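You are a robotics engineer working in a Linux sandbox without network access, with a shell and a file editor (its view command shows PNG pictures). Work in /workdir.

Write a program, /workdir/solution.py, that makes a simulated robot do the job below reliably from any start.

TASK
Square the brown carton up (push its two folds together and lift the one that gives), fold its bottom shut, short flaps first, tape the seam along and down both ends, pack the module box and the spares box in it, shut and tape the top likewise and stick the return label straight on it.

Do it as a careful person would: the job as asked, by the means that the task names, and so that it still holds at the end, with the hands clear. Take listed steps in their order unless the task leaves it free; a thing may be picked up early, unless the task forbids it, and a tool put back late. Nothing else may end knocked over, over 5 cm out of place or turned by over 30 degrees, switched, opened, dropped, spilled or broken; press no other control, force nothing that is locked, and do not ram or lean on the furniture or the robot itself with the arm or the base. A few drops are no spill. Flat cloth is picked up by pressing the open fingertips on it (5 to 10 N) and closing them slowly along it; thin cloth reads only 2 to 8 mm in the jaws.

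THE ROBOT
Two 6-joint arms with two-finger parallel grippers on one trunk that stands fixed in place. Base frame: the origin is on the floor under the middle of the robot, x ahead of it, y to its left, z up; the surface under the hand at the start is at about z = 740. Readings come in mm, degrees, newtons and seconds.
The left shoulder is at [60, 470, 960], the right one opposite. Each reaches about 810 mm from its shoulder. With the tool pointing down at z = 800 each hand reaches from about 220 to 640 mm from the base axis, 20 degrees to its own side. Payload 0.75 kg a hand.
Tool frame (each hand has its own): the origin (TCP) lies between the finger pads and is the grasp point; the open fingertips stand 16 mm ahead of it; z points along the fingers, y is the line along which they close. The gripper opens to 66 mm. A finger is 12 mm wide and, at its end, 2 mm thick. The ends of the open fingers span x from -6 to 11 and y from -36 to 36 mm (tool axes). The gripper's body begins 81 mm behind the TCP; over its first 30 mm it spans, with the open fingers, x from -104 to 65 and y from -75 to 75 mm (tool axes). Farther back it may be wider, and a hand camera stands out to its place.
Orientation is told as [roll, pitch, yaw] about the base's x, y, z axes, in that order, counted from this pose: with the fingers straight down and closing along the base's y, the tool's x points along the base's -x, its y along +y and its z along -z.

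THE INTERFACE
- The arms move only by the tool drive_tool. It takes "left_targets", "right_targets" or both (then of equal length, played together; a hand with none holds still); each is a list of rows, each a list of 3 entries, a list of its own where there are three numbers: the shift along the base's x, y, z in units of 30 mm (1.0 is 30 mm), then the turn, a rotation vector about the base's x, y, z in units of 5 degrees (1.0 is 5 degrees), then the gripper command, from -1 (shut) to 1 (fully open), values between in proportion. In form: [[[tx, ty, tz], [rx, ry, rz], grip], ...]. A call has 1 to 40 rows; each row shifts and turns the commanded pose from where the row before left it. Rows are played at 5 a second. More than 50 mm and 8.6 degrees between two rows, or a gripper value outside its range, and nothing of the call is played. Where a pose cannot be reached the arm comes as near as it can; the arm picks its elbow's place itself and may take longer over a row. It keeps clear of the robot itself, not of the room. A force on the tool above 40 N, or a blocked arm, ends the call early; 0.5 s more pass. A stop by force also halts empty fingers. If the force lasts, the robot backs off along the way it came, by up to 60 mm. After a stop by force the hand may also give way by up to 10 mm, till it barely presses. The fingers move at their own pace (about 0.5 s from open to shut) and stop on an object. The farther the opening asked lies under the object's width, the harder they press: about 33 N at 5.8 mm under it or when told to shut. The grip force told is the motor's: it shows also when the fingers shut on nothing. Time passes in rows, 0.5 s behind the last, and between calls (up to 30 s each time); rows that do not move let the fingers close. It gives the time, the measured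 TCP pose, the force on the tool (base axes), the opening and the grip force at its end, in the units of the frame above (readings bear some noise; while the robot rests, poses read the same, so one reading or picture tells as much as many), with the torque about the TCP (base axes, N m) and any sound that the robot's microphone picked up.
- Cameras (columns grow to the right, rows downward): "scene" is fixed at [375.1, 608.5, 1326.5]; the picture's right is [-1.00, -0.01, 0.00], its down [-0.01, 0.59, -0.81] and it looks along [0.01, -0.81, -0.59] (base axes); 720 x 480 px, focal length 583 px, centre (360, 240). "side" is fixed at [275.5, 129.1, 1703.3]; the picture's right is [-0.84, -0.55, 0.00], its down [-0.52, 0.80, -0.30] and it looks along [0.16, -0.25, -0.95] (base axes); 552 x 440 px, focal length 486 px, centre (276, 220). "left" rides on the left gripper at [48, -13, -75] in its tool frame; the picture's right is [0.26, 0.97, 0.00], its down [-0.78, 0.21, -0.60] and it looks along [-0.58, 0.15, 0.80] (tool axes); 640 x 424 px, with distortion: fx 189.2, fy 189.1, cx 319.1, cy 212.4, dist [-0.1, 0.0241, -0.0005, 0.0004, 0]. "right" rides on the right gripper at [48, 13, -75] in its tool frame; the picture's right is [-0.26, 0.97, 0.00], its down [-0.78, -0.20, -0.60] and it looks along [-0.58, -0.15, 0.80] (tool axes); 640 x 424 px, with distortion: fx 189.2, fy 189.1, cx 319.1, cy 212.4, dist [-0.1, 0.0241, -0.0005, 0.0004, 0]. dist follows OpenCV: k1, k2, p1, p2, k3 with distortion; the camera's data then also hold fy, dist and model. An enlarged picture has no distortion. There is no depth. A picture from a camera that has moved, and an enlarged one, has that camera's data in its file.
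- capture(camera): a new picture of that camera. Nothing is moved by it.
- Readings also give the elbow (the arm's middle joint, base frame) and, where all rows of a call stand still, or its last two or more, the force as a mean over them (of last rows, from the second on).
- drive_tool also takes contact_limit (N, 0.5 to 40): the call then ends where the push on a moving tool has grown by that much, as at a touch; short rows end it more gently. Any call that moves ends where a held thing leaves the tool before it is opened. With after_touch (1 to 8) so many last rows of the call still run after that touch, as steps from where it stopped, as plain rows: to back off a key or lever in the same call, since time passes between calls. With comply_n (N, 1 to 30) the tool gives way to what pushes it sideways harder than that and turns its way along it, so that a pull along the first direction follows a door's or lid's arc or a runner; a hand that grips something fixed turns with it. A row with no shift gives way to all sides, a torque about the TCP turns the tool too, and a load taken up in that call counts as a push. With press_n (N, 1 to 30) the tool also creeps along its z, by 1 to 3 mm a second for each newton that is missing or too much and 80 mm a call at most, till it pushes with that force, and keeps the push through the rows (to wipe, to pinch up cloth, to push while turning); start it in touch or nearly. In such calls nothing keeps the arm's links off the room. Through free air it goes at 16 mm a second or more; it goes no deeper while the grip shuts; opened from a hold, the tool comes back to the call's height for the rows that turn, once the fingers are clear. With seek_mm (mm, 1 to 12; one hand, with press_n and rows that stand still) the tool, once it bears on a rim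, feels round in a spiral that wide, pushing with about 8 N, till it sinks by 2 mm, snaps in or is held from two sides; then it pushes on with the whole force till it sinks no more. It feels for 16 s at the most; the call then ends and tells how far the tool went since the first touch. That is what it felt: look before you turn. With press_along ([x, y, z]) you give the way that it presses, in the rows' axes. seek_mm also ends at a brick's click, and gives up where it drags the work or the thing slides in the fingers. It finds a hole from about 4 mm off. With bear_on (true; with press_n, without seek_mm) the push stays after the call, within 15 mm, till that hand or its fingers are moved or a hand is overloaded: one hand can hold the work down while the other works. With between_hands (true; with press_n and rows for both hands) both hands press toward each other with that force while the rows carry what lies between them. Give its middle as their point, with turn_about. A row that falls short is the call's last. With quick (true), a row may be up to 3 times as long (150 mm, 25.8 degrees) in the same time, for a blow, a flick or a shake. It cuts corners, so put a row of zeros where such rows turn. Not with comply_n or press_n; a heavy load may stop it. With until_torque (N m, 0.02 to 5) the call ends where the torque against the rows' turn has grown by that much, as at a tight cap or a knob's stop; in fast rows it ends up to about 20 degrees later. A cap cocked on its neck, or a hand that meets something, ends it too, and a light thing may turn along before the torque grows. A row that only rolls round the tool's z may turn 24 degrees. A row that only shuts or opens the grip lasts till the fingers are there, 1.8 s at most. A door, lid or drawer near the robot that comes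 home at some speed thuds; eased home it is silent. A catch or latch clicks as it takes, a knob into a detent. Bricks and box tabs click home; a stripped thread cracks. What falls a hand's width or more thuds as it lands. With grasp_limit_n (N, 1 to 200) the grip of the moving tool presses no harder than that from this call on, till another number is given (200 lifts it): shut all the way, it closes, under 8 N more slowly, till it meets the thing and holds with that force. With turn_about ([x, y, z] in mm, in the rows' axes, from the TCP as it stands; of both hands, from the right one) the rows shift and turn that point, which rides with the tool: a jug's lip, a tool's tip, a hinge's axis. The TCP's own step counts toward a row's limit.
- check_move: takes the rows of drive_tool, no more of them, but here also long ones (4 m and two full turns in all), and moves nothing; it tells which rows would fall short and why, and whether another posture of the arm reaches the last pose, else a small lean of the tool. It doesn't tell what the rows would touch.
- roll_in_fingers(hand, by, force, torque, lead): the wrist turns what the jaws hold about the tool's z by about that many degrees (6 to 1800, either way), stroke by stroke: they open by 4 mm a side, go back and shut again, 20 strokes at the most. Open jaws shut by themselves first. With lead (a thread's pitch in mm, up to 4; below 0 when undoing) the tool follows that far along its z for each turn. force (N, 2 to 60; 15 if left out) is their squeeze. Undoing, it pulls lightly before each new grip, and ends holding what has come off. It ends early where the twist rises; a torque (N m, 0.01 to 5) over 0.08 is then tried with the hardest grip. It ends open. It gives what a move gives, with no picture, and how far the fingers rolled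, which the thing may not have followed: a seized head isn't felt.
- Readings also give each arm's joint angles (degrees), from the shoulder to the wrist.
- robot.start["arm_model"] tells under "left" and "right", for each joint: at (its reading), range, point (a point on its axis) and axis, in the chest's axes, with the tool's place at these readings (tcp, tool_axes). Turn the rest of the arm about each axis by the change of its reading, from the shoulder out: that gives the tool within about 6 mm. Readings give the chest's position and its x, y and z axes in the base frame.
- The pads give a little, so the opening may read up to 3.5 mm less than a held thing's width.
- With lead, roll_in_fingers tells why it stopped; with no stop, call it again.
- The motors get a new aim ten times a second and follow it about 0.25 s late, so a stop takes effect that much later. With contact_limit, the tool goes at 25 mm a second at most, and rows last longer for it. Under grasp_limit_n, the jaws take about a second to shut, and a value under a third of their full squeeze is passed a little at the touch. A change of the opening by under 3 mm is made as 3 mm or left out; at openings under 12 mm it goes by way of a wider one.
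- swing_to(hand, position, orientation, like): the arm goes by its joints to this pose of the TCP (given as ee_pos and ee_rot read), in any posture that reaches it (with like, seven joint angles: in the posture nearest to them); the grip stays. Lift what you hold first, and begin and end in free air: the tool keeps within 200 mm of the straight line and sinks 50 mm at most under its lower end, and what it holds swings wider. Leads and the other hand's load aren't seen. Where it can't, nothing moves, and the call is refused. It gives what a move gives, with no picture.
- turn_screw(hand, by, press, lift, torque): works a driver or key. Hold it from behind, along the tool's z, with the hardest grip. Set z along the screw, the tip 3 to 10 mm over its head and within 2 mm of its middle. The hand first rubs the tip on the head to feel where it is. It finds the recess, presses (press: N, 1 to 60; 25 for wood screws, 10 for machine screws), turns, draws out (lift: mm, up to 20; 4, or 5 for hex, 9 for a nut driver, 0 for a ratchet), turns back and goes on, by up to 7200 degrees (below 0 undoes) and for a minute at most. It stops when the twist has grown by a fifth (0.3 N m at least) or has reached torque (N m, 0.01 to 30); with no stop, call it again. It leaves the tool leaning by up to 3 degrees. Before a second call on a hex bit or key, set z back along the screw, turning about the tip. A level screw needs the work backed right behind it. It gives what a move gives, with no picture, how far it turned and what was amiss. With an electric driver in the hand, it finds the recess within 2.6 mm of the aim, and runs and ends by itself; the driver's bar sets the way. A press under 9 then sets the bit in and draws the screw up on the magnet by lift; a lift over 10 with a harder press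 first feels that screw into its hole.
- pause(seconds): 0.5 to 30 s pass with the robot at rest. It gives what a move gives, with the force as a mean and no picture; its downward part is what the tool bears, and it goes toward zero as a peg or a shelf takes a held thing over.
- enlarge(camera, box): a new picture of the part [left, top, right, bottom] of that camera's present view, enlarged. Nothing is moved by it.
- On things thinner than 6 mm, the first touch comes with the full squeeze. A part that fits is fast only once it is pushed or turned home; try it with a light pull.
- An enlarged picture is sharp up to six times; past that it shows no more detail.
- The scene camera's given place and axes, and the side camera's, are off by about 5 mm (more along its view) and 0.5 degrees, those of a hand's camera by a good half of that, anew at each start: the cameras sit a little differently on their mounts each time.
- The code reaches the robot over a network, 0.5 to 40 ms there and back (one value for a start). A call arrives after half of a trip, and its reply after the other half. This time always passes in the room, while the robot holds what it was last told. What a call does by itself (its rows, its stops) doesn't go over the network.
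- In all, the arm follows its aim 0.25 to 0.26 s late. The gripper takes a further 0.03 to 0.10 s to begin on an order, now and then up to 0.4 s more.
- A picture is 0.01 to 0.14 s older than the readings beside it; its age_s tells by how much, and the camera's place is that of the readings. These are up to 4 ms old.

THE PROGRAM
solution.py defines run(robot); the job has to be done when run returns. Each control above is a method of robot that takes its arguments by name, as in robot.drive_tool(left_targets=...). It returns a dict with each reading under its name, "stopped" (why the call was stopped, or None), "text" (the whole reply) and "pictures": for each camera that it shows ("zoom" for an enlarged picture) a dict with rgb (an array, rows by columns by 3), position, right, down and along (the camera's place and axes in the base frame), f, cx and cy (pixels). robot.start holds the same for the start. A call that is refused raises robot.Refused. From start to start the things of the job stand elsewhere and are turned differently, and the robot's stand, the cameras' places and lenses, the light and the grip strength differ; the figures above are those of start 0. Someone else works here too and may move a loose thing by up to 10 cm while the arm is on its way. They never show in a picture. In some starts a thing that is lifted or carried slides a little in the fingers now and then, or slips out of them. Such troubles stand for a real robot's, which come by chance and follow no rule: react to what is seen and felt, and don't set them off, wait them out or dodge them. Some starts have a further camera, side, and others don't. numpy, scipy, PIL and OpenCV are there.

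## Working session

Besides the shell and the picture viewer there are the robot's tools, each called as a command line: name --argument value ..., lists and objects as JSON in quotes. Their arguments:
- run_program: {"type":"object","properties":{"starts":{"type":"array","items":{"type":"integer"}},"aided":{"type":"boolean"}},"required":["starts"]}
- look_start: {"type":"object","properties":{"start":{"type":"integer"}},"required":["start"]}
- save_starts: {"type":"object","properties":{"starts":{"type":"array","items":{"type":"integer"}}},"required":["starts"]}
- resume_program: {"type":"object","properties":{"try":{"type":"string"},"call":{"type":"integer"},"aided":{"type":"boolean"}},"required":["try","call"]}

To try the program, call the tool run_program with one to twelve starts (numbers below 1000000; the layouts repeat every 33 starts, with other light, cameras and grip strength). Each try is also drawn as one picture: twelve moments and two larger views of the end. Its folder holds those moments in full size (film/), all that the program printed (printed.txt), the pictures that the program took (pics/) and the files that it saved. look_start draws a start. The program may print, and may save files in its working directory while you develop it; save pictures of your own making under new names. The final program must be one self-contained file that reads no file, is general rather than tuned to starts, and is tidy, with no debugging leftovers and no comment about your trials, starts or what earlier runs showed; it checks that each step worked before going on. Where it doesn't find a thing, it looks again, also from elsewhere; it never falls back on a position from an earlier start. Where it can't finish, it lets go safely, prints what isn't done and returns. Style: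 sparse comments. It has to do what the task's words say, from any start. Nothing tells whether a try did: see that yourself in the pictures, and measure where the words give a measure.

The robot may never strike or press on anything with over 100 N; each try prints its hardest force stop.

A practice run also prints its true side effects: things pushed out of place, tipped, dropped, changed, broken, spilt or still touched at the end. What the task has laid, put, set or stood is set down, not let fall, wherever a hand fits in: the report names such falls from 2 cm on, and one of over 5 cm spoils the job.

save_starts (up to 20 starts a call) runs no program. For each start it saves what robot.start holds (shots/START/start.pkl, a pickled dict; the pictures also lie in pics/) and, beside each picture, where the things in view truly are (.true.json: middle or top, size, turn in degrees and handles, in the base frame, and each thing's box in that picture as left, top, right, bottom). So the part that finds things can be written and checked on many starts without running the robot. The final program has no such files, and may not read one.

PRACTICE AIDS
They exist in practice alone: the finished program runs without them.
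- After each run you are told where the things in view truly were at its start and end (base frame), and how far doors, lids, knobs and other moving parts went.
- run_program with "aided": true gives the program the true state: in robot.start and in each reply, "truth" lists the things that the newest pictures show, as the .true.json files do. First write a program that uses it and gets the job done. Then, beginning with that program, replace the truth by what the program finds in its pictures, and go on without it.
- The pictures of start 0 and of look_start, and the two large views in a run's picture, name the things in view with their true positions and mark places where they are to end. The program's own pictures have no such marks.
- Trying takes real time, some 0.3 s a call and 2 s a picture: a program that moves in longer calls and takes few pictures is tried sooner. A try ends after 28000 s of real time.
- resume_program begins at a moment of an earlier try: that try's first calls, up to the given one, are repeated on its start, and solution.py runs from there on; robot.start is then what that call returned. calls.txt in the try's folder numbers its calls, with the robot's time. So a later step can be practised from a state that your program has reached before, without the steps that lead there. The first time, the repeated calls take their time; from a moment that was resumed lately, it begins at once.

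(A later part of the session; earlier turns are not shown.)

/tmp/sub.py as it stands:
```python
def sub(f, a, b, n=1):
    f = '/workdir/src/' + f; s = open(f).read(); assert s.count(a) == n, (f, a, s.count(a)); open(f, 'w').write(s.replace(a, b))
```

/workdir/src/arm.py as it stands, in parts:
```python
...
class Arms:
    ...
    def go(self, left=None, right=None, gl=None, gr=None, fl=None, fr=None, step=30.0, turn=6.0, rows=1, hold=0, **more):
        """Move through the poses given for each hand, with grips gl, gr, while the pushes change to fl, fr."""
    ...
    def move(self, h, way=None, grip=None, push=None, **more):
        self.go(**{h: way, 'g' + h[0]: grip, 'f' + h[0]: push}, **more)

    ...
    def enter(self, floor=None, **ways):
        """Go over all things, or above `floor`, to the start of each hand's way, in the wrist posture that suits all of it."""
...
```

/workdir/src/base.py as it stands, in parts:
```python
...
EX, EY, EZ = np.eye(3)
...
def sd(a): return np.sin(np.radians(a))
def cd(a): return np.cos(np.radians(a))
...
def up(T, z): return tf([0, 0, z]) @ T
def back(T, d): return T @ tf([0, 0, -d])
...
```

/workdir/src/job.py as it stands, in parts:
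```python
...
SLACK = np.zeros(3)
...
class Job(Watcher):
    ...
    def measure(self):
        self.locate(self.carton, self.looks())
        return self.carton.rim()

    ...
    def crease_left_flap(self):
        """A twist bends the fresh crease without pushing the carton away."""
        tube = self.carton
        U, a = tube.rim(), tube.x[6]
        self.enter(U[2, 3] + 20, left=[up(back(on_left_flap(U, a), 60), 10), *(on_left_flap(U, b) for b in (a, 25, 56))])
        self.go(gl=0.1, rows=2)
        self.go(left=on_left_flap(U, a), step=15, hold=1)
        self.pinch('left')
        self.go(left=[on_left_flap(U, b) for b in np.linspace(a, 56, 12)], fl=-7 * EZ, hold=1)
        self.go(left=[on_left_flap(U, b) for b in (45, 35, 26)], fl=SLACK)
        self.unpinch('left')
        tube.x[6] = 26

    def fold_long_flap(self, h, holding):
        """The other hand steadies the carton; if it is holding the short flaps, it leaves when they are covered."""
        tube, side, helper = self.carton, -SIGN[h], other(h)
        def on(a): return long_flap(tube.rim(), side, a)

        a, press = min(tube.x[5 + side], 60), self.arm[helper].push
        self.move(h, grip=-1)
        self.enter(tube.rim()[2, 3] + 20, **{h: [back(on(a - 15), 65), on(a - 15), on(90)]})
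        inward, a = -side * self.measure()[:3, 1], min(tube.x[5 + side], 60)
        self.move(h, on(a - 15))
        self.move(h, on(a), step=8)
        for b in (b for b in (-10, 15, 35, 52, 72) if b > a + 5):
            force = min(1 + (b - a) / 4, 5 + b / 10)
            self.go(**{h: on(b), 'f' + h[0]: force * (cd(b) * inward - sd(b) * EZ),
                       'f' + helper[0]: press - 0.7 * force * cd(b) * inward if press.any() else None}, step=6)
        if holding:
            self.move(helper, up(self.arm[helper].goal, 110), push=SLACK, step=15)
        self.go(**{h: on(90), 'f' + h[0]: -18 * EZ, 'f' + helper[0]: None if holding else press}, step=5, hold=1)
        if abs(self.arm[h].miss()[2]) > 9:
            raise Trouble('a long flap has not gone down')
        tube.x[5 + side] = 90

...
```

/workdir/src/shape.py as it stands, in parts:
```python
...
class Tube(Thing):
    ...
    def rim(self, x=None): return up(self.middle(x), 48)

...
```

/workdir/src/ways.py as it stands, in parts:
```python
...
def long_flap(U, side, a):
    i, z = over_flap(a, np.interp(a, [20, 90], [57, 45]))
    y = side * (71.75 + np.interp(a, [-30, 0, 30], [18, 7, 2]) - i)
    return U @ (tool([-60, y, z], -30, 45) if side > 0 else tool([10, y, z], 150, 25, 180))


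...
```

```bash
cd /workdir; sed -n 1,192p src/base.py | grep -n -A12 "OUTLINE" | head -50; grep -n -A8 "^def tool\|^def axes\|^def back\|^def eye" src/base.py; cat src/hook.py | head -160
```

```text
34:def axes(z, y): return np.column_stack([np.cross(y, z), y, z])
35-
36-
37-def tf(p=(0, 0, 0), R=None):
38-    T = np.eye(4)
39-    T[:3, 3] = p
40-    if R is not None:
41-        T[:3, :3] = R
42-    return T
--
48:def back(T, d): return T @ tf([0, 0, -d])
49-def tip(T): return at(T, TIP)
50-def nudge(T, x): return T @ tf(x[:3], rv(x[3:6]))
51-def place(x, z=BENCH): return tf([x[0], x[1], z], rz(x[2]))
52-def yaw_of(T): return np.degrees(np.arctan2(T[1, 0], T[0, 0]))
53-def turn_between(T0, T1): return vr(T1[:3, :3] @ T0[:3, :3].T)
54-
55-
56-def blend(T0, T1, s):
--
60:def tool(p, head, tilt=0.0, roll=0.0):
61-    """Fingertips at p, leaning by `tilt` so that they point toward `head`; `roll` turns about the fingers."""
62-    R = rz(head) @ ry(-tilt) @ rz(roll) @ DOWN
63-    return tf(A(p, float) - 16 * R[:, 2], R)
64-
65-
66:def eye(p, dist, head, tilt, roll=0.0):
67-    """The tool pose whose camera sees p clear of the fingers, from that distance and direction."""
68-    R = rz(head) @ ry(-tilt) @ rz(roll) @ DOWN
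69-    S = R @ ry(10)
70-    return tf(A(p, float) - dist * R[:, 2] - S @ [48, 0, -75], S)
71-
72-
73-# ---------------------------------------------------------------- kinematics
74-


# ======== development hooks
import pickle, time, traceback, base64, zlib, copy, io
np.set_printoptions(suppress=True, linewidth=200)
class Dev:
    n = 0; log = []; now = {}; out = None; states = {}; STATE = None; override = (); last = 99; pics = 0; tries = 3; first = 0; instead = None; watch = (); shots = []; quiet = False
def say(*a):
    if Dev.out is None: Dev.out = open('log.txt', 'w')
    t = ' '.join(map(str, a)).replace('. ', ' ').replace('.]', ']').replace('[ ', '[')
    while '  ' in t: t = t.replace('  ', ' ')
    print(f'[{Dev.n}]', t.replace('[ ', '['), file=Dev.out, flush=True)
_call = Arms.call
def call(self, name, **k):
    Dev.n += 1
    r = _call(self, name, **k)
    Dev.reply = r
    if name == 'capture': Dev.shots.append((Dev.n, k['camera']))
    if name == 'capture': Dev.now.update({t['name']: t for t in r.get('truth', [])})
    if name in ('drive_tool', 'swing_to'):
        Dev.now = {}
        hs = [h for h in HANDS if h + '_targets' in k or k.get('hand') == h]
        extra = [f'{a}: {b}'[:150] for a, b in r.items() if not any(w in a for w in ('_ee_', 'contact_force', 'moment', 'gripper_width', 'grip_force', 'joint', 'elbow', 'chest', 'text', 'clock', 'truth', 'pictures', 'mean force', 'so far', 'stopped in')) and b is not None]
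        if 'out of reach' in r['text']: extra.append(r['text'][r['text'].index('out of reach'):][:160].replace('\n', ' '))
        fr = [f for f in traceback.extract_stack() if f.name not in ('call', 'go', 'move', 'enter', 'hop', 'settle', 'approach', 'stand_by', 'find', 'feel')][-1]
        say(f'{fr.name[:6]}:{fr.lineno}', 'hop' if name == 'swing_to' else '', ' | '.join(f"{h[0]} {tip(self.arm[h].pose()).round()} e{self.arm[h].miss().round()} {norm(turn_between(self.arm[h].goal, self.arm[h].pose())):.0f}d F{A(r[h + '_contact_force']).round()} w{r[h + '_gripper_width']}" for h in hs), *extra)
        if fr.name in Dev.watch and not Dev.now:
            Dev.n += 1; Dev.shots.append((Dev.n, 'scene')); t = true_carton({t['name']: t for t in _call(self, 'capture', camera='scene')['truth']})
            if t: say('   true', t[0][:3, 3].round(), f'yaw{yaw_of(t[0]):.0f} rise{np.degrees(np.arcsin(t[0][2, 0])):.0f} a{t[1]:.0f}', *(f'{k}{v[1]:.0f}' for k, v in t[2].items() if abs(v[1]) > 3))
    return r
Arms.call = call
_look = Arms.look
def look(self, h):
    v = _look(self, h); v.n = Dev.n; return v
Arms.look = look
NAMES = {'brown carton': 'fw', **{f'brown carton {n} wall': n[0] + 'w' for n in ('left', 'right', 'back')},
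         **{f'brown carton {n} {e} flap': n[0] + e[0] for n in ('left', 'right', 'back', 'front') for e in ('top', 'bottom')}}
def true_carton(now):
    t = {NAMES[n]: v for n, v in now.items() if n in NAMES}
    if len(t) < 3: return None
    a = ([t[n]['now'] for n in ('lw', 'rw') if n in t] + [180 - t[n]['now'] for n in ('bw',) if n in t] + [90])[0]
    c = [A([-100, 0, 3.5]), A([100, 0, 3.5])]; c += [c[1] + 140 * A([cd(a), 0, sd(a)]), c[0] + 140 * A([cd(a), 0, sd(a)])]
    M, hinge = {}, {}
    for i, n in enumerate('frbl'):
        p, q = c[i], c[(i + 1) % 4]; u = unit(q - p); m = np.cross(u, EY); H = 44 if i % 2 else 48
        W = tf((p + q) / 2 - 1.75 * m - (c[0] + c[2]) / 2, np.column_stack([u, EY, m])); M[n + 'w'] = W[:3, 3]
        for e, s in (('b', -1), ('t', 1)):
            hinge[n + e] = at(W, [0, s * H, 0])
            if n + e in t: M[n + e] = at(W @ tf([0, s * H, 0], rx(s * t[n + e]['now'])), [0, s * 36, 0])
    P, Q = A([M[n] for n in t]), A([t[n]['centre'] for n in t], float)
    R = Rotation.align_vectors(Q - Q.mean(0), P - P.mean(0))[0].as_matrix(); B = tf(Q.mean(0) - R @ P.mean(0), R)
    return B, a, {n: (at(B, p), t[n]['now'] if n in t else np.nan) for n, p in hinge.items()}
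def true_x(thing, now):
    if thing.name == 'carton':
        r = true_carton(now)
        if r is None: return None, ''
        B, a, flaps = r; state = getattr(thing, 'state', 'flat')
        if state in ('flat', 'lying'):
            C = B @ tf([-70 * cd(a), 0, -3.5 - 70 * sd(a)]); x = A([*C[:2, 3], yaw_of(C), a, 0, 0, 0, 0])
            return x[:len(thing.x)], f'z{C[2, 3]:.0f} a{a:.0f} up{B[2, 2]:.2f}'
        x = A([*B[:2, 3], thing.x[2] + wrap(yaw_of(B) - thing.x[2], 180), a if B[2, 1] < 0 else 180 - a, 0, 0, 0, 0]); U = place(x, B[2, 3] + 46)
        for i, p in enumerate(([0, -72, 0], [102, 0, 0], [0, 72, 0], [-102, 0, 0])): x[4 + i] = min(flaps.values(), key=lambda f: norm(f[0] - at(U, p)))[1]
        return x, f'z{B[2, 3]:.0f} up{B[2, 1]:.3f}'
    g = now.get({'tape gun': 'blue tape gun', 'label feeder': 'return label'}.get(thing.name, thing.name))
    if g is None: return None, ''
    return A([*g['centre'][:2], thing.x[2] + wrap(g['yaw'] - thing.x[2], thing.period)]), f"z{g['centre'][2]:.0f} t{g['tilt']}"
def light(views):
    out = []
    for v in views:
        w = copy.copy(v); w.rgb = w.sorted = None; w.camera = copy.deepcopy(v.camera); out.append(w)
    return out
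_locate = Watcher.locate
def locate(self, thing, views, within=130):
    e = dict(n=Dev.n, thing=copy.deepcopy(thing), others=copy.deepcopy(self.things(thing)), views=light(views), now=dict(Dev.now))
    ok = _locate(self, thing, views, within); x, note = true_x(thing, Dev.now); e.update(true=x, got=thing.x.copy()); Dev.log.append(e)
    if ok or not Dev.quiet: say('SEE', thing.name, getattr(thing, 'state', ''), thing.x.round(), f'm{thing.match:.2f} s{thing.score:.0f}', '' if ok else 'LOST', *(('err', (thing.x - x).round(), note) if x is not None else ()))
    if x is not None and (getattr(thing, 'state', thing.name) in Dev.override): thing.x = np.where(np.isnan(x), thing.x, x); return True
    return ok
Watcher.locate = locate
_likeliest = Watcher.likeliest
def likeliest(self, views, variants, within=130):
    if len(variants) == 1: return _likeliest(self, views, variants, within)
    global say
    keep, said = say, []
    say = lambda *a: said.append(a)
    try: t = _likeliest(self, views, variants, within)
    finally: say = keep
    say(*said[variants.index(t) if t else 0], 'of', [int(v.score) for v in variants]); return t
Watcher.likeliest = likeliest
_in_hand = Watcher.in_hand
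def in_hand(self, h, thing, grip, *cameras):
    G = _in_hand(self, h, thing, grip, *cameras); D = G @ inv(grip); g = Dev.now.get({'tape gun': 'blue tape gun'}.get(thing.name, thing.name)); T = self.arm[h].pose() @ G
    note = ''
    if g and 'gun' in thing.name: note = f"err centre {((at(T, [0, 0, 29]) - g['centre']) @ T[:3, :3]).round()} handle {((at(T, [-93, -16, 29]) - g['handles'][0]) @ T[:3, :3]).round()}"
    elif thing.name == 'label':
        g = Dev.now.get('return label'); note = g and f"err {(T[:3, 3] - g['centre']).round()} yaw {wrap(yaw_of(T) - g['yaw'], 180):.0f} tilt {np.degrees(np.arccos(T[2, 2])):.0f} vs {g['tilt']}"
    elif g: note = f"err {(at(T, [0, 0, thing.size[2] / 2]) - g['centre']).round()} yaw {wrap(yaw_of(T) - g['yaw'], 180):.0f} tilt {g['tilt']}"
    say('HELD', thing.name, D[:3, 3].round(1), vr(D[:3, :3]).round(1), note); return G
Watcher.in_hand = in_hand
class Loader(pickle.Unpickler):
    def find_class(self, module, name): return globals()[name] if name in ('Arm', 'Camera', 'Thing', 'Tube', 'View', 'Held') else super().find_class(module, name)
class Saver(pickle.Pickler):
    def reducer_override(self, o):
        if type(o).__name__ in ('Arm', 'Camera', 'Thing', 'Tube', 'View', 'Held'):
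            import types
            return types.SimpleNamespace, (), {**{k: v for k, v in o.__dict__.items() if k != 'reply'}, 'cls': type(o).__name__}
        return NotImplemented
def freeze(o):
    f = io.BytesIO(); Saver(f).dump(o); return f.getvalue()
def thaw(data):
    import types
    memo = {}
    def fix(o):
        if isinstance(o, types.SimpleNamespace):
            if id(o) not in memo:
                n = memo[id(o)] = object.__new__(globals()[o.cls]); n.__dict__.update({k: fix(v) for k, v in o.__dict__.items() if k != 'cls'})
            return memo[id(o)]
        if isinstance(o, dict): return {k: fix(v) for k, v in o.items()}
        return type(o)(map(fix, o)) if isinstance(o, (list, tuple)) else o
    keep = pickle.loads(data); return fix(keep)
def keep(job): Dev.states[Dev.n] = freeze((Dev.n, Dev.i, {k: v for k, v in job.__dict__.items() if k not in ('robot', 'reply')}))
def marked(name):
    f = getattr(Job, name)
    def g(self, *a, **k):
        if Dev.n not in Dev.states: keep(self)
        say('MARK', name); return f(self, *a, **k)
    setattr(Job, name, g)
for _name in ('touch_folds', 'fold_short_flaps', 'tape', 'let_go'): marked(_name)
def run(robot):
    job = Job(robot)
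    if Dev.STATE:
        Dev.n, Dev.first, d = thaw(zlib.decompress(base64.b64decode(Dev.STATE))); job.__dict__.update(d)
        for arm in job.arm.values(): arm.reply = robot.start
    try:
        for i, (what, step) in list(enumerate(job.steps()))[Dev.first:Dev.last + 1]:
            Dev.i = i; keep(job); say('STEP', i, what)
            if i == Dev.first and Dev.instead: step = lambda: Dev.instead(job)
            for job.attempt in range(Dev.tries):
                try:
                    if job.attempt and i: job.review()
                    step(); break
                except Trouble as why:
                    where = ' '.join(f'{f.name}:{f.lineno}' for f in traceback.extract_tb(why.__traceback__)[1:])
                    print(f'[{Dev.n}] {i} {str(why)[:110]}'); say('TROUBLE', str(why)[:100], where); job.looks()
                    try: job.let_go()
                    except Trouble as why: say('TROUBLE in let_go', why)
            else: print('Not done', i); return
    except Exception: say('CRASH', traceback.format_exc()); raise
    finally: open('log.pkl', 'wb').write(freeze((Dev.log, Dev.states, Dev.shots)))
def only_tape(job):
    job.tape(); job.carton = Tube(job.carton.state, job.carton.x, 90, [90] * 4, taped=True); job.find(job.carton)
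```

```bash
cd /workdir; grep -n -B14 -A6 "^OUTLINE" src/*.py | cut -c1-200 | head -50; W=170 ./L 100 146 175 | cut -c1-175
```

```text
src/shape.py-153-        self.hand, self.in_hand, self.x, self.sigma = hand, in_hand, np.zeros(6), A([5, 1, 5, 1, 6, 1.0])
src/shape.py-154-
src/shape.py-155-    def pose(self, x=None): return nudge(self.hand, self.x if x is None else x) @ self.in_hand
src/shape.py-156-
src/shape.py-157-
src/shape.py-158-BODY = cloud(np.vstack([block([0, 0, -94], [36, 146, 32]), block([47.5, 0, -87.5], [35, 60, 45]),
src/shape.py-159-                        block([-61, 0, -117.5], [86, 48, 45]), block([0, 0, -170], [60, 60, 120])]), 20)
src/shape.py-160-
src/shape.py-161-
src/shape.py-162-def hand_cloud(way, opening=0.0):
src/shape.py-163-    fingers = [[x, s * (opening / 2 + 2 + 0.445 * min(d, 70)), 16 - d] for d in range(0, 90, 14) for s in (-1, 1) for x in (-4 - d / 7, 9 + d / 10)]
src/shape.py-164-    return np.vstack([at(T, np.vstack([BODY, fingers])) for T in dense(way, 25, 12)])
src/shape.py-165-
src/shape.py-166-
src/shape.py:167:OUTLINE = hand_cloud([np.eye(4)], 66)
src/shape.py-168-
src/shape.py-169-
src/shape.py-170-def arm_cloud(h, Q, outline=OUTLINE):
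src/shape.py-171-    """Points on the whole arm at each of these joint angles."""
src/shape.py-172-    out = []
src/shape.py-173-    for T, P, _ in (chain(h, q) for q in Q):
[146] STEP 3 shutting and taping its bottom
[146] MARK fold_short_flaps
[147] fold_s:1559 l [351 -67 1058] e[1 1 0] F[-7 16 -7] | r [313 -258 1056] e[-1 0 -2] F[6 5 4] o
[148] fold_s:1560 l [292 -113 1025] e[0 1 -2] 1d F[2 -6 5] | r [459 -239 1007] e[0 0 0] F[-9 -5 -3] o
[151] SEE carton inverted [403 -175 -47 83 1 0 3 -2] m0.75 s144 err [-6 -2 0 0 1 0 1 -2] z859 up-1.000
[152] fold_s:1560 l [292 -113 1022] e[-1 0 -4] 1d F[6 -22 5] | r [459 -239 1007] e[1 -1 0] F[-9 -6 -4] o
[155] SEE carton inverted [403 -175 -47 83 1 0 3 -3] m0.77 s151 err [-6 -2 0 0 1 0 2 -3] z859 up-1.000
[156] fold_s:1562 l [291 -112 958] e[-2 1 1] F[-2 7 0] | r [456 -240 957] e[-1 -2 0] F[2 1 4] o
[157] fold_s:1565 l [301 -122 960] e[-1 1 1] F[-6 16 -3] | r [450 -231 957] e[0 -1 -2] F[13 9 1] o
[158] fold_s:1566 l [309 -135 962] e[-3 -2 4] 1d F[-9 19 0] | r [439 -220 956] e[-1 0 -2] F[10 2 0] o
[159] fold_s:1567 l [331 -150 896] e[1 3 -2] 1d F[7 -19 1] | r [408 -187 892] e[-3 1 -1] F[2 2 8] o
[160] fold_s:1569 r [396 -185 886] e[0 -3 -2] 1d F[11 8 2] o
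[161] fold_s:1570 l [292 -112 998] e[0 1 -3] 1d F[3 -10 -1] | r [395 -185 885] e[0 -2 -3] F[7 6 4] o
[164] SEE carton inverted [394 -174 -44 88 -1 103 5 100] m0.77 s100 err [-6 -1 0 -1 -1 -5 4 0] z859 up-1.000
[165] crease:1579 l [352 -43 1003] e[-1 0 -2] F[6 -14 0]
[166]  true [399 -173 859] yaw-44 rise0 a89 rb108 lb100
[167] crease:1580 l [352 -43 1004] e[-1 0 -2] 1d F[4 -13 -1] w36.1
[168]  true [399 -173 859] yaw-44 rise0 a89 rb108 lb100
[169] crease:1581 l [385 -70 955] e[-1 1 2] F[-6 12 0] w36.1
[170]  true [399 -173 859] yaw-44 rise0 a89 rb108 lb100
[171] pinch:1712 l [385 -71 955] e[0 0 2] F[-5 8 0] w2.4
[172] crease:1583 l [362 -95 939] e[0 0 6] 3d F[-2 13 11] w3.1
[173]  true [399 -173 859] yaw-44 rise0 a89 rb110 bb48 lb99
[174] crease:1584 l [372 -83 951] e[-3 -1 2] F[4 -16 0] w2.2
[175]  true [398 -172 859] yaw-45 rise0 a89 rb110 bb26 lb98
```

```bash
cd /workdir; W=170 ./L 100 175 205 | cut -c1-175
```

```text
[175]  true [398 -172 859] yaw-45 rise0 a89 rb110 bb26 lb98
[176] unpinc:1717 l [372 -83 951] e[-2 -1 2] F[2 -6 0] w36.3
[177] unpinc:1718 l [329 -69 986] e[-2 -3 -1] 1d F[4 -15 -1] w36.3
[178] fold_l:1594 l [330 -67 985] e[-1 -1 -2] F[4 -17 0]
[179]  true [399 -172 859] yaw-45 rise0 a89 rb110 bb22 lb98
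[180] fold_l:1595 l [388 -38 1009] e[1 1 -2] F[11 -13 2]
[181]  true [399 -172 859] yaw-45 rise0 a89 rb110 bb22 lb98
[184] SEE carton inverted [393 -174 -46 89 0 105 24 101] m0.84 s87 err [-6 -2 -1 0 0 -5 2 3] z859 up-1.000
[185] fold_l:1597 l [401 -78 968] e[-2 3 3] F[-8 10 -1]
[186]  true [398 -172 859] yaw-45 rise0 a89 rb110 bb22 lb98
[187] fold_l:1598 l [390 -90 964] e[-1 2 3] F[-7 10 0]
[188]  true [398 -172 859] yaw-45 rise0 a89 rb110 bb22 lb98
[189] fold_l:1601 l [381 -99 955] e[-2 1 1] F[0 7 3] | r [393 -187 884] e[-3 -4 -4] 1d F[-3 -3 3] o
[190]  true [399 -172 859] yaw-45 rise0 a89 rb110 bb32 lb98
[191] fold_l:1601 l [373 -106 947] e[-3 1 4] F[3 3 14] | r [394 -186 884] e[-2 -4 -4] 1d F[0 -2 2] o
[192]  true [399 -171 859] yaw-44 rise0 a89 rb110 bb47 lb97
[193] fold_l:1601 l [374 -108 946] e[2 3 19] 1d F[1 9 26] | r [395 -189 883] e[-1 -6 -5] 1d F[-1 -4 1] o
[194]  true [399 -172 859] yaw-44 rise0 a88 rb111 bb48 lb95
[195] fold_l:1604 r [396 -181 995] e[1 1 -3] 1d F[1 1 -5] o
[196]  true [393 -168 859] yaw-42 rise0 a88 rb90 bb90 lb90
[197] fold_l:1605 l [360 -111 914] e[-11 0 2] 1d F[5 -6 29]
[198]  true [393 -168 859] yaw-42 rise0 a88 ft3 rb90 bb90 lb90
[199] fold_l:1594 r [396 -181 998] e[0 1 0] F[-1 0 -5]
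[200]  true [393 -168 859] yaw-42 rise0 a88 ft3 rb90 bb90 lb90
[201] fold_l:1595 r [331 -279 1020] e[-1 0 -1] 1d F[8 3 0]
[202]  true [393 -168 859] yaw-42 rise0 a88 rb90 bb90 lb90
[205] SEE carton inverted [387 -170 -43 88 -1 105 94 97] m0.91 s157 err [-6 -2 0 0 0 15 3 7] z859 up-1.000
```

```bash
cd /workdir/src; PYTHONPATH=/tmp python3 - <<'E'
from sub import sub
sub('job.py', """        a, press = min(tube.x[5 + side], 60), self.arm[helper].push
        self.move(h, grip=-1)
        self.enter(tube.rim()[2, 3] + 20, **{h: [back(on(a - 15), 65), on(a - 15), on(90)]})
        inward, a = -side * self.measure()[:3, 1], min(tube.x[5 + side], 60)
        self.move(h, on(a - 15))
        self.move(h, on(a), step=8)
        for b in (b for b in (-10, 15, 35, 52, 72) if b > a + 5):
            force = min(1 + (b - a) / 4, 5 + b / 10)
            self.go(**{h: on(b), 'f' + h[0]: force * (cd(b) * inward - sd(b) * EZ),
                       'f' + helper[0]: press - 0.7 * force * cd(b) * inward if press.any() else None}, step=6)
        if holding:
            self.move(helper, up(self.arm[helper].goal, 110), push=SLACK, step=15)
        self.go(**{h: on(90), 'f' + h[0]: -18 * EZ, 'f' + helper[0]: None if holding else press}, step=5, hold=1)
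""", """        def start(): return min(tube.x[5 + side], 35 if holding else 60)

        a, press = start(), self.arm[helper].push
        self.move(h, grip=-1)
        self.enter(tube.rim()[2, 3] + 20, **{h: [back(on(a - 15), 65), on(a - 15), on(90)]})
        inward, a = -side * self.measure()[:3, 1], start()
        self.move(h, on(a - 15))
        self.move(h, on(a), step=8)
        for b in (b for b in (-10, 15, 30, 45, 60, 75) if b > a + 5):
            force, steep = min(1 + (b - a) / 4, 5 + b / 10), b if press.any() else b + 12
            self.go(**{h: on(b), 'f' + h[0]: force * (cd(steep) * inward - sd(steep) * EZ),
                       'f' + helper[0]: press - 0.7 * force * cd(b) * inward if press.any() else None}, step=6)
            if holding and b == 45:
                press = SLACK
                self.move(helper, up(self.arm[helper].goal, 110), push=SLACK, step=15)
        self.go(**{h: on(90), 'f' + h[0]: -18 * EZ, 'f' + helper[0]: press if press.any() else None}, step=5, hold=1)
""")
sub('job.py', """        def on(a): return long_flap(tube.rim(), side, a)

        def start()""", """
        def on(a): return long_flap(tube.rim(), side, a)
        def start()""")
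sub('job.py', "(a, 25, 56)", "(a, 25, 47)")
sub('job.py', "np.linspace(a, 56, 12)", "np.linspace(a, 47, 10)")
sub('job.py', "for b in (45, 35, 26)]", "for b in (38, 30, 23)]")
sub('job.py', "tube.x[6] = 26", "tube.x[6] = 23")
E
cd ..; ./b.sh "Dev.tries = 3; Dev.watch=('fold_long_flap',)"; ls runs | tail -3; cat b.sh L
```

```text
099_start2
099_start3
100_start2
#!/bin/bash
# b.sh "python settings" [run call]  -> solution.py with hooks; with run+call embeds the state for resume
cd /workdir/src; cat base.py view.py shape.py see.py arm.py ways.py plan.py know.py job.py hook.py > ../solution.py; echo "$1" >> ../solution.py
if [ -n "$2" ]; then python3 - "$2" "$3" <<'P'
import sys, pickle, zlib, base64, glob
S = pickle.load(open(glob.glob(f'/workdir/runs/{sys.argv[1]}*/log.pkl')[0], 'rb'))[1]
s = [s for s in S.values() if pickle.loads(s)[0] == int(sys.argv[2])][0]
open('/workdir/solution.py', 'a').write(f'Dev.STATE = {base64.b64encode(zlib.compress(s))!r}\n'); print('resume at call', pickle.loads(s)[0])
P
fi
python3 -m py_compile ../solution.py; python3 -m pyflakes ../solution.py 2>/dev/null | grep -v "imported but\|redefinition"
#!/bin/bash
# L run from [to]
awk -v a=${2:-0} -v b=${3:-9999} '{n=substr($1,2)+0; if (n>=a && n<=b) print}' runs/$1*/log.txt | grep -v "tour:" | sed -e 's/ 0d / /g; s/-0\b/0/g; s/ w0.0//g; s/w66.0/o/g; s/w65.[0-9]/o/g; s/(the readings are.*//' | cut -c1-${W:-200}
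```

run_program --starts '[0,1,2,3]' --aided true

```text
start 0: the program ran to its end; ended at 527 s after 338 calls; force stops 0; side effects: none; picture: runs/101_start0/film.png
truly, at the start (base frame, mm): brown carton middle [447.0, -181.0, 742.0], turned -125.0 degrees; module box middle [360.0, -5.0, 755.0], turned -3.0 degrees; brown carton inside top [413.0, -157.0, 813.0], turned -125.0 degrees; spares box middle [361.0, 160.0, 756.0], turned 100.0 degrees; return label middle [484.0, 142.0, 815.0], turned -106.0 degrees; label feeder middle [516.0, 133.0, 777.0], turned -106.0 degrees; brown carton back bottom flap middle [298.0, -247.0, 751.0], turned to 0.0 degrees (shut 90.0, open 0.0); brown carton left bottom flap middle [399.0, -110.0, 748.0], turned to 0.0 degrees (shut 90.0, open 0.0); brown carton front bottom flap middle [379.0, -133.0, 742.0], turned to 0.0 degrees (shut 90.0, open 0.0); brown carton back wall middle [366.0, -295.0, 751.0], turned to 178.0 degrees (shut 90.0, open 0.0); brown carton left wall middle [464.0, -156.0, 748.0], turned to 2.0 degrees (shut 90.0, open 0.0); brown carton back top flap middle [435.0, -344.0, 751.0], turned to 0.0 degrees (shut 90.0, open 0.0); brown carton left top flap middle [530.0, -203.0, 748.0], turned to 0.0 degrees (shut 90.0, open 0.0); brown carton front top flap middle [515.0, -229.0, 742.0], turned to 0.0 degrees (shut 90.0, open 0.0); power socket middle [375.0, 310.0, 749.0], turned 3.0 degrees; guide pin middle [440.0, 310.0, 753.0], turned -87.0 degrees
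truly, at the end (base frame, mm): brown carton middle [346.0, -269.0, 859.0], turned -31.0 degrees; module box middle [271.0, 257.0, 755.0], turned -90.0 degrees; brown carton inside top [383.0, -208.0, 901.0], turned -31.0 degrees; spares box middle [361.0, 160.0, 756.0], turned 100.0 degrees; return label middle [484.0, 142.0, 815.0], turned -106.0 degrees; brown carton back bottom flap middle [419.0, -160.0, 940.0], turned to 20.9 degrees (shut 90.0, open 0.0); brown carton back wall middle [425.0, -149.0, 859.0], turned to 92.6 degrees (shut 90.0, open 0.0); brown carton left bottom flap middle [327.0, -176.0, 912.0], turned to 75.2 degrees (shut 90.0, open 0.0); brown carton left wall middle [298.0, -157.0, 859.0], turned to 87.4 degrees (shut 90.0, open 0.0); brown carton front bottom flap middle [346.0, -270.0, 943.0], turned to -0.7 degrees (shut 90.0, open 0.0); brown carton right bottom flap middle [443.0, -242.0, 905.0], turned to 87.7 degrees (shut 90.0, open 0.0); brown carton back top flap middle [426.0, -149.0, 775.0], turned to -1.4 degrees (shut 90.0, open 0.0); brown carton left top flap middle [298.0, -157.0, 779.0], turned to -0.0 degrees (shut 90.0, open 0.0); brown carton right wall middle [473.0, -262.0, 859.0], turned to 87.4 degrees (shut 90.0, open 0.0); brown carton front top flap middle [346.0, -268.0, 775.0], turned to 1.5 degrees (shut 90.0, open 0.0); label feeder middle [516.0, 133.0, 777.0], turned -106.0 degrees
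truly, parts that move: brown carton back bottom flap turns from 90 (shut) to 0 (open) degrees: 0 at the start, -2.4 to 46.1 on the way, 20.9 at the end; brown carton left bottom flap turns from 90 (shut) to 0 (open) degrees: 0 at the start, 0 to 113.6 on the way, 75.2 at the end; brown carton front bottom flap turns from 90 (shut) to 0 (open) degrees: 0 at the start, -1.5 to 0 on the way, -0.7 at the end; brown carton back wall turns from 90 (shut) to 0 (open) degrees: 178 at the start, 45 to 178 on the way, 92.6 at the end; brown carton left wall turns from 90 (shut) to 0 (open) degrees: 2 at the start, 2 to 135 on the way, 87.4 at the end; brown carton back top flap turns from 90 (shut) to 0 (open) degrees: 0 at the start, -1.5 to 2.3 on the way, -1.4 at the end; brown carton left top flap turns from 90 (shut) to 0 (open) degrees: 0 at the start, 0 to 0 on the way, -0 at the end; brown carton front top flap turns from 90 (shut) to 0 (open) degrees: 0 at the start, -1 to 2.4 on the way, 1.5 at the end
[191] 3 a long flap has not gone down
[265] 3 a long flap has not gone down
[333] 3 a long flap has not gone down
Not done 3

start 1: the program ran to its end; ended at 530 s after 330 calls; force stops 0; side effects: none; picture: runs/101_start1/film.png
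truly, at the start (base frame, mm): brown carton middle [426.0, -99.0, 742.0], turned -57.0 degrees; module box middle [409.0, 139.0, 755.0], turned -25.0 degrees; brown carton inside top [390.0, -122.0, 813.0], turned -57.0 degrees; spares box middle [367.0, 277.0, 756.0], turned 149.0 degrees; return label middle [566.0, 150.0, 815.0], turned -96.0 degrees; brown carton left bottom flap middle [342.0, -118.0, 748.0], turned to 0.0 degrees (shut 90.0, open 0.0); brown carton front bottom flap middle [356.0, -145.0, 742.0], turned to 0.0 degrees (shut 90.0, open 0.0); brown carton left top flap middle [476.0, -30.0, 748.0], turned to 0.0 degrees (shut 90.0, open 0.0); brown carton left wall middle [409.0, -74.0, 748.0], turned to 2.0 degrees (shut 90.0, open 0.0); label feeder middle [598.0, 147.0, 777.0], turned -96.0 degrees; brown carton front top flap middle [496.0, -53.0, 742.0], turned to 0.0 degrees (shut 90.0, open 0.0); brown carton back bottom flap middle [432.0, -262.0, 751.0], turned to 0.0 degrees (shut 90.0, open 0.0); brown carton back wall middle [503.0, -216.0, 751.0], turned to 178.0 degrees (shut 90.0, open 0.0); brown carton right bottom flap middle [452.0, -285.0, 744.0], turned to -0.0 degrees (shut 90.0, open 0.0); power socket middle [425.0, 410.0, 749.0], turned 3.0 degrees; brown carton right wall middle [519.0, -241.0, 744.0], turned to 2.0 degrees (shut 90.0, open 0.0)
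truly, at the end (base frame, mm): brown carton middle [362.0, -270.0, 859.0], turned -31.0 degrees; module box middle [504.0, 267.0, 755.0], turned 45.0 degrees; brown carton inside top [400.0, -208.0, 901.0], turned -31.0 degrees; spares box middle [367.0, 277.0, 756.0], turned 149.0 degrees; return label middle [566.0, 150.0, 815.0], turned -96.0 degrees; brown carton back bottom flap middle [436.0, -162.0, 940.0], turned to 21.8 degrees (shut 90.0, open 0.0); brown carton back wall middle [443.0, -150.0, 859.0], turned to 92.6 degrees (shut 90.0, open 0.0); brown carton left bottom flap middle [344.0, -176.0, 912.0], turned to 75.9 degrees (shut 90.0, open 0.0); brown carton left wall middle [316.0, -157.0, 859.0], turned to 87.4 degrees (shut 90.0, open 0.0); brown carton front bottom flap middle [362.0, -270.0, 943.0], turned to -1.0 degrees (shut 90.0, open 0.0); brown carton right bottom flap middle [460.0, -243.0, 905.0], turned to 87.7 degrees (shut 90.0, open 0.0); brown carton back top flap middle [443.0, -150.0, 775.0], turned to -1.4 degrees (shut 90.0, open 0.0); brown carton left top flap middle [316.0, -157.0, 779.0], turned to -0.0 degrees (shut 90.0, open 0.0); brown carton right wall middle [489.0, -263.0, 859.0], turned to 87.4 degrees (shut 90.0, open 0.0); brown carton front top flap middle [363.0, -269.0, 775.0], turned to 1.6 degrees (shut 90.0, open 0.0); brown carton right top flap middle [489.0, -263.0, 779.0], turned to -0.0 degrees (shut 90.0, open 0.0)
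truly, parts that move: brown carton left bottom flap turns from 90 (shut) to 0 (open) degrees: 0 at the start, 0 to 111.2 on the way, 75.9 at the end; brown carton front bottom flap turns from 90 (shut) to 0 (open) degrees: 0 at the start, -1 to 0 on the way, -1 at the end; brown carton left top flap turns from 90 (shut) to 0 (open) degrees: 0 at the start, 0 to 0 on the way, -0 at the end; brown carton left wall turns from 90 (shut) to 0 (open) degrees: 2 at the start, 2 to 135 on the way, 87.4 at the end; brown carton front top flap turns from 90 (shut) to 0 (open) degrees: 0 at the start, -0.4 to 2.3 on the way, 1.6 at the end; brown carton back bottom flap turns from 90 (shut) to 0 (open) degrees: 0 at the start, 0 to 46.1 on the way, 21.8 at the end; brown carton back wall turns from 90 (shut) to 0 (open) degrees: 178 at the start, 45 to 178 on the way, 92.6 at the end; brown carton right bottom flap turns from 90 (shut) to 0 (open) degrees: -0 at the start, -0 to 109.7 on the way, 87.7 at the end
[183] 3 a long flap has not gone down
[257] 3 a long flap has not gone down
[325] 3 a long flap has not gone down
Not done 3

start 2: the program ran to its end; ended at 598 s after 383 calls; force stops 0; side effects: none; picture: runs/101_start2/film.png
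truly, at the start (base frame, mm): brown carton middle [378.0, -168.0, 742.0], turned -40.0 degrees; module box middle [423.0, 44.0, 755.0], turned 16.0 degrees; brown carton inside top [351.0, -201.0, 813.0], turned -40.0 degrees; spares box middle [375.0, 216.0, 756.0], turned -129.0 degrees; return label middle [575.0, 125.0, 815.0], turned -97.0 degrees; brown carton left wall middle [355.0, -149.0, 748.0], turned to 2.0 degrees (shut 90.0, open 0.0); brown carton left bottom flap middle [303.0, -211.0, 748.0], turned to 0.0 degrees (shut 90.0, open 0.0); brown carton front bottom flap middle [324.0, -233.0, 742.0], turned to 0.0 degrees (shut 90.0, open 0.0); brown carton left top flap middle [406.0, -88.0, 748.0], turned to 0.0 degrees (shut 90.0, open 0.0); brown carton front top flap middle [431.0, -104.0, 742.0], turned to 0.0 degrees (shut 90.0, open 0.0); brown carton back wall middle [485.0, -258.0, 751.0], turned to 178.0 degrees (shut 90.0, open 0.0); label feeder middle [608.0, 121.0, 777.0], turned -97.0 degrees; brown carton back bottom flap middle [432.0, -322.0, 751.0], turned to 0.0 degrees (shut 90.0, open 0.0); brown carton back top flap middle [539.0, -193.0, 751.0], turned to 0.0 degrees (shut 90.0, open 0.0); power socket middle [375.0, 360.0, 749.0], turned 3.0 degrees; guide pin middle [440.0, 360.0, 753.0], turned -87.0 degrees
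truly, at the end (base frame, mm): brown carton middle [349.0, -227.0, 859.0], turned -44.0 degrees; module box middle [276.0, 108.0, 755.0], turned 90.0 degrees; brown carton inside top [399.0, -175.0, 901.0], turned -44.0 degrees; spares box middle [375.0, 216.0, 756.0], turned -129.0 degrees; return label middle [575.0, 125.0, 815.0], turned -97.0 degrees; brown carton left bottom flap middle [352.0, -130.0, 905.0], turned to 87.7 degrees (shut 90.0, open 0.0); brown carton back bottom flap middle [431.0, -146.0, 929.0], turned to 52.5 degrees (shut 90.0, open 0.0); brown carton front bottom flap middle [368.0, -207.0, 929.0], turned to 52.3 degrees (shut 90.0, open 0.0); brown carton left wall middle [327.0, -105.0, 859.0], turned to 88.9 degrees (shut 90.0, open 0.0); brown carton back wall middle [451.0, -126.0, 859.0], turned to 91.1 degrees (shut 90.0, open 0.0); brown carton right bottom flap middle [447.0, -222.0, 905.0], turned to 87.7 degrees (shut 90.0, open 0.0); brown carton left top flap middle [327.0, -105.0, 779.0], turned to -0.0 degrees (shut 90.0, open 0.0); brown carton right wall middle [473.0, -247.0, 859.0], turned to 88.9 degrees (shut 90.0, open 0.0); brown carton back top flap middle [451.0, -126.0, 775.0], turned to 0.1 degrees (shut 90.0, open 0.0); brown carton front top flap middle [349.0, -226.0, 775.0], turned to 1.0 degrees (shut 90.0, open 0.0); brown carton right top flap middle [472.0, -247.0, 779.0], turned to 0.0 degrees (shut 90.0, open 0.0)
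truly, parts that move: brown carton left wall turns from 90 (shut) to 0 (open) degrees: 2 at the start, 2 to 135 on the way, 88.9 at the end; brown carton left bottom flap turns from 90 (shut) to 0 (open) degrees: 0 at the start, 0 to 108.3 on the way, 87.7 at the end; brown carton front bottom flap turns from 90 (shut) to 0 (open) degrees: 0 at the start, -0.6 to 90.4 on the way, 52.3 at the end; brown carton left top flap turns from 90 (shut) to 0 (open) degrees: 0 at the start, 0 to 0 on the way, -0 at the end; brown carton front top flap turns from 90 (shut) to 0 (open) degrees: 0 at the start, -1.9 to 4.8 on the way, 1 at the end; brown carton back wall turns from 90 (shut) to 0 (open) degrees: 178 at the start, 45 to 178 on the way, 91.1 at the end; brown carton back bottom flap turns from 90 (shut) to 0 (open) degrees: 0 at the start, 0 to 90.4 on the way, 52.5 at the end; brown carton back top flap turns from 90 (shut) to 0 (open) degrees: 0 at the start, -1.6 to 4.5 on the way, 0.1 at the end
[212] 3 a long flap has not gone down
[325] 3 stopped in row 6 (right hand): the held thing left the tool; the commanded pose is now the measured one
[378] 3 a long flap stands open
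Not done 3

start 3: the program ran to its end; ended at 299 s after 175 calls; force stops 0; side effects: none; picture: runs/101_start3/film.png
truly, at the start (base frame, mm): brown carton middle [384.0, -143.0, 742.0], turned -80.0 degrees; module box middle [240.0, 130.0, 755.0], turned -74.0 degrees; brown carton inside top [342.0, -151.0, 813.0], turned -80.0 degrees; spares box middle [359.0, 167.0, 756.0], turned -24.0 degrees; return label middle [470.0, 93.0, 815.0], turned -104.0 degrees; label feeder middle [502.0, 85.0, 777.0], turned -104.0 degrees; brown carton left bottom flap middle [300.0, -128.0, 748.0], turned to 0.0 degrees (shut 90.0, open 0.0); brown carton front bottom flap middle [301.0, -158.0, 742.0], turned to 0.0 degrees (shut 90.0, open 0.0); brown carton left wall middle [378.0, -114.0, 748.0], turned to 2.0 degrees (shut 90.0, open 0.0); brown carton left top flap middle [457.0, -100.0, 748.0], turned to 0.0 degrees (shut 90.0, open 0.0); brown carton back bottom flap middle [326.0, -296.0, 751.0], turned to 0.0 degrees (shut 90.0, open 0.0); brown carton back wall middle [409.0, -281.0, 751.0], turned to 178.0 degrees (shut 90.0, open 0.0); brown carton front top flap middle [466.0, -128.0, 742.0], turned to 0.0 degrees (shut 90.0, open 0.0); brown carton back top flap middle [491.0, -266.0, 751.0], turned to 0.0 degrees (shut 90.0, open 0.0); power socket middle [325.0, 360.0, 749.0], turned 3.0 degrees; guide pin middle [390.0, 360.0, 753.0], turned -87.0 degrees
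truly, at the end (base frame, mm): brown carton middle [286.0, -63.0, 742.0], turned -79.0 degrees; module box middle [245.0, 270.0, 755.0], turned -90.0 degrees; brown carton inside top [245.0, -71.0, 814.0], turned -79.0 degrees; spares box middle [359.0, 167.0, 756.0], turned -24.0 degrees; return label middle [470.0, 93.0, 815.0], turned -104.0 degrees; brown carton left wall middle [280.0, -34.0, 748.0], turned to 2.0 degrees (shut 90.0, open 0.0); brown carton left top flap middle [359.0, -19.0, 748.0], turned to -0.4 degrees (shut 90.0, open 0.0); brown carton left bottom flap middle [202.0, -49.0, 748.0], turned to 0.1 degrees (shut 90.0, open 0.0); brown carton right wall middle [317.0, -231.0, 744.0], turned to 2.0 degrees (shut 90.0, open 0.0); brown carton front top flap middle [368.0, -48.0, 742.0], turned to 0.6 degrees (shut 90.0, open 0.0); brown carton front bottom flap middle [204.0, -79.0, 742.0], turned to 0.1 degrees (shut 90.0, open 0.0); brown carton right bottom flap middle [239.0, -245.0, 744.0], turned to -0.1 degrees (shut 90.0, open 0.0); brown carton back wall middle [312.0, -201.0, 751.0], turned to 178.0 degrees (shut 90.0, open 0.0); brown carton back top flap middle [394.0, -186.0, 751.0], turned to -0.3 degrees (shut 90.0, open 0.0); brown carton back bottom flap middle [229.0, -216.0, 750.0], turned to 0.3 degrees (shut 90.0, open 0.0); blue tape gun middle [436.0, -499.0, 769.0], turned 6.0 degrees
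truly, parts that move: brown carton left bottom flap turns from 90 (shut) to 0 (open) degrees: 0 at the start, 0 to 1.5 on the way, 0.1 at the end; brown carton front bottom flap turns from 90 (shut) to 0 (open) degrees: 0 at the start, -0.8 to 0.1 on the way, 0.1 at the end; brown carton left wall turns from 90 (shut) to 0 (open) degrees: 2 at the start, 2 to 11.2 on the way, 2 at the end; brown carton left top flap turns from 90 (shut) to 0 (open) degrees: 0 at the start, -0.4 to 0 on the way, -0.4 at the end; brown carton back bottom flap turns from 90 (shut) to 0 (open) degrees: 0 at the start, 0 to 0.3 on the way, 0.3 at the end; brown carton back wall turns from 90 (shut) to 0 (open) degrees: 178 at the start, 168.8 to 178 on the way, 178 at the end; brown carton front top flap turns from 90 (shut) to 0 (open) degrees: 0 at the start, 0 to 0.7 on the way, 0.6 at the end; brown carton back top flap turns from 90 (shut) to 0 (open) degrees: 0 at the start, -0.3 to 0.1 on the way, -0.3 at the end
[68] 1 an arm fell short of its goal
[127] 1 stopped in row 4 (right hand): the arm was blocked; the commanded pose is now the measured one
[170] 1 stopped in row 4 (right hand): the arm was blocked; the commanded pose is now the measured one
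Not done 1
```

```bash
cd /workdir; W=150 ./L 101_start0 166 192; echo; W=150 ./L 101_start3 100 128 | grep -v SEE
```

```text
[166] crease:1584 l [378 -85 951] e[-2 -1 1] F[6 -16 2] w2.2
[167] unpinc:1720 l [378 -85 951] e[-2 -1 2] F[-1 1 0] w36.3
[168] unpinc:1721 l [335 -72 986] e[-2 -3 -3] 1d F[4 -16 -1] w36.3
[169] fold_l:1596 l [335 -70 984] e[-2 -1 -4] 1d F[3 -8 -3]
[170]  true [399 -177 859] yaw-41 rise0 a87 rb110 bb18 lb100
[171] fold_l:1597 l [391 -37 1009] e[0 1 -2] F[9 -13 0]
[172]  true [399 -177 859] yaw-41 rise0 a87 rb110 bb18 lb100
[175] SEE carton inverted [404 -176 -43 87 -1 105 21 103] m0.90 s79 err [5 1 -2 0 0 -5 3 3] z859 up-1.000
[176] fold_l:1599 l [410 -78 968] e[-2 2 3] F[-9 11 -1]
[177]  true [399 -177 859] yaw-41 rise0 a87 rb110 bb18 lb100
[178] fold_l:1600 l [398 -91 965] e[-1 1 2] F[-7 11 -1]
[179]  true [399 -177 859] yaw-41 rise0 a87 rb110 bb18 lb100
[180] fold_l:1603 l [390 -100 959] e[-4 -1 1] F[-6 13 0] | r [406 -185 884] e[-4 -4 -4] 1d F[-2 -4 1] o
[181]  true [399 -177 859] yaw-41 rise0 a87 rb110 bb26 lb99
[182] fold_l:1603 l [386 -104 946] e[0 2 -2] 1d F[0 8 6] | r [406 -185 884] e[-4 -4 -4] 1d F[-5 -7 2] o
[183]  true [399 -177 859] yaw-41 rise0 a87 rb110 bb41 lb99
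[184] fold_l:1607 r [409 -181 997] e[-1 0 -1] F[2 1 -5] o
[185]  true [403 -199 859] yaw-11 rise0 a88 rb86 bb10 lb61
[186] fold_l:1603 l [358 -113 910] e[-23 -1 -26] 4d F[1 -1 4]
[187]  true [403 -199 859] yaw-11 rise0 a88 rb86 bb10 lb61
[188] fold_l:1603 l [366 -106 891] e[-13 8 -32] 5d F[-2 2 3]
[189]  true [403 -199 859] yaw-11 rise0 a88 rb86 bb10 lb61
[190] fold_l:1608 l [365 -98 864] e[-14 16 -48] 7d F[0 0 3]
[191]  true [403 -199 859] yaw-11 rise0 a88 rb86 bb10 lb61
[191] TROUBLE a long flap has not gone down seal:1673 fold_long_flaps:1619 fold_long_flap:1610

[100] touch_:1483 l [275 18 767] e[0 3 -1] 1d F[-3 5 6] | r [338 -344 761] e[-2 -1 -1] F[-1 -1 5]
[101] touch_:1484 l [275 15 768] e[0 0 0] F[-4 7 5] | r [342 -341 762] e[2 1 0] F[0 -2 -7]
[102] touch_:1484 r [342 -343 762] e[2 0 0] F[0 1 -7]
[103] touch_:1484 r [339 -342 762] e[0 0 0] F[5 1 -6]
[107] touch_:1486 l [277 14 744] e[1 -1 -1] F[-3 6 6] | r [340 -342 745] e[1 1 0] F[-1 0 4]
[108] touch_:1487 l [276 14 743] e[0 -1 0] F[-4 7 6]
[109] touch_:1487 l [276 13 742] e[0 -1 0] F[-3 5 6]
[110] touch_:1487 l [276 13 742] e[0 -2 1] F[-2 5 6]
[111] touch_:1488 l [276 13 742] e[0 -2 0] F[0 1 10]
[112] touch_:1489 r [341 -342 744] e[1 0 0] F[-4 -1 6]
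[113] touch_:1489 r [341 -342 742] e[1 1 0] F[-2 0 4]
[114] touch_:1489 r [341 -342 741] e[1 0 1] F[-4 -1 5]
[115] touch_:1489 r [341 -342 740] e[1 1 1] F[-3 -1 7]
[116] touch_:1490 r [336 -333 746] e[-2 1 0] F[7 0 -7]
[117] touch_:1491 r [338 -333 747] e[0 1 1] F[-1 0 -6]
[118] touch_:1491 r [339 -334 745] e[1 0 0] F[-5 1 3]
[119] touch_:1491 r [337 -334 745] e[-1 0 -1] F[1 1 3]
[120] touch_:1492 r [336 -324 745] e[-1 -1 -1] F[1 -1 2]
[121] push_f:1500 l [277 14 742] e[1 -1 0] F[-2 11 9] | r [334 -323 745] e[-3 0 -1] 1d F[6 -10 -2]
[122] push_f:1502 r [335 -317 800] e[1 -6 1] 1d F[3 -14 -4]
[123] push_f:1506 l [277 14 742] e[1 -1 0] F[-3 15 11] | r [335 -317 801] e[1 -5 3] 1d F[7 -18 -2]
[124] push_f:1506 l [277 14 742] e[1 -1 0] F[-2 17 10] | r [335 -316 802] e[1 -4 4] 1d F[9 -20 -2]
[125] push_f:1506 l [277 14 742] e[1 0 0] 1d F[-7 23 9] | r [335 -315 804] e[1 -4 5] 1d F[8 -26 0]
[126] push_f:1506 l [277 14 742] e[1 0 0] 1d F[-7 28 10] | r [335 -315 805] e[0 -4 7] 2d F[4 -30 3]
[127] push_f:1506 l [277 14 742] e[1 0 1] 1d F[0 4 4] | r [335 -315 806] e[1 -4 8] 2d F[-1 0 2] stopped: stopped in row 4 (right hand): the arm was bl
[127] TROUBLE stopped in row 4 (right hand): the arm was blocked; the commanded pose is now the measured one square_up:1474 push_folds:1506 go:796 che
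```

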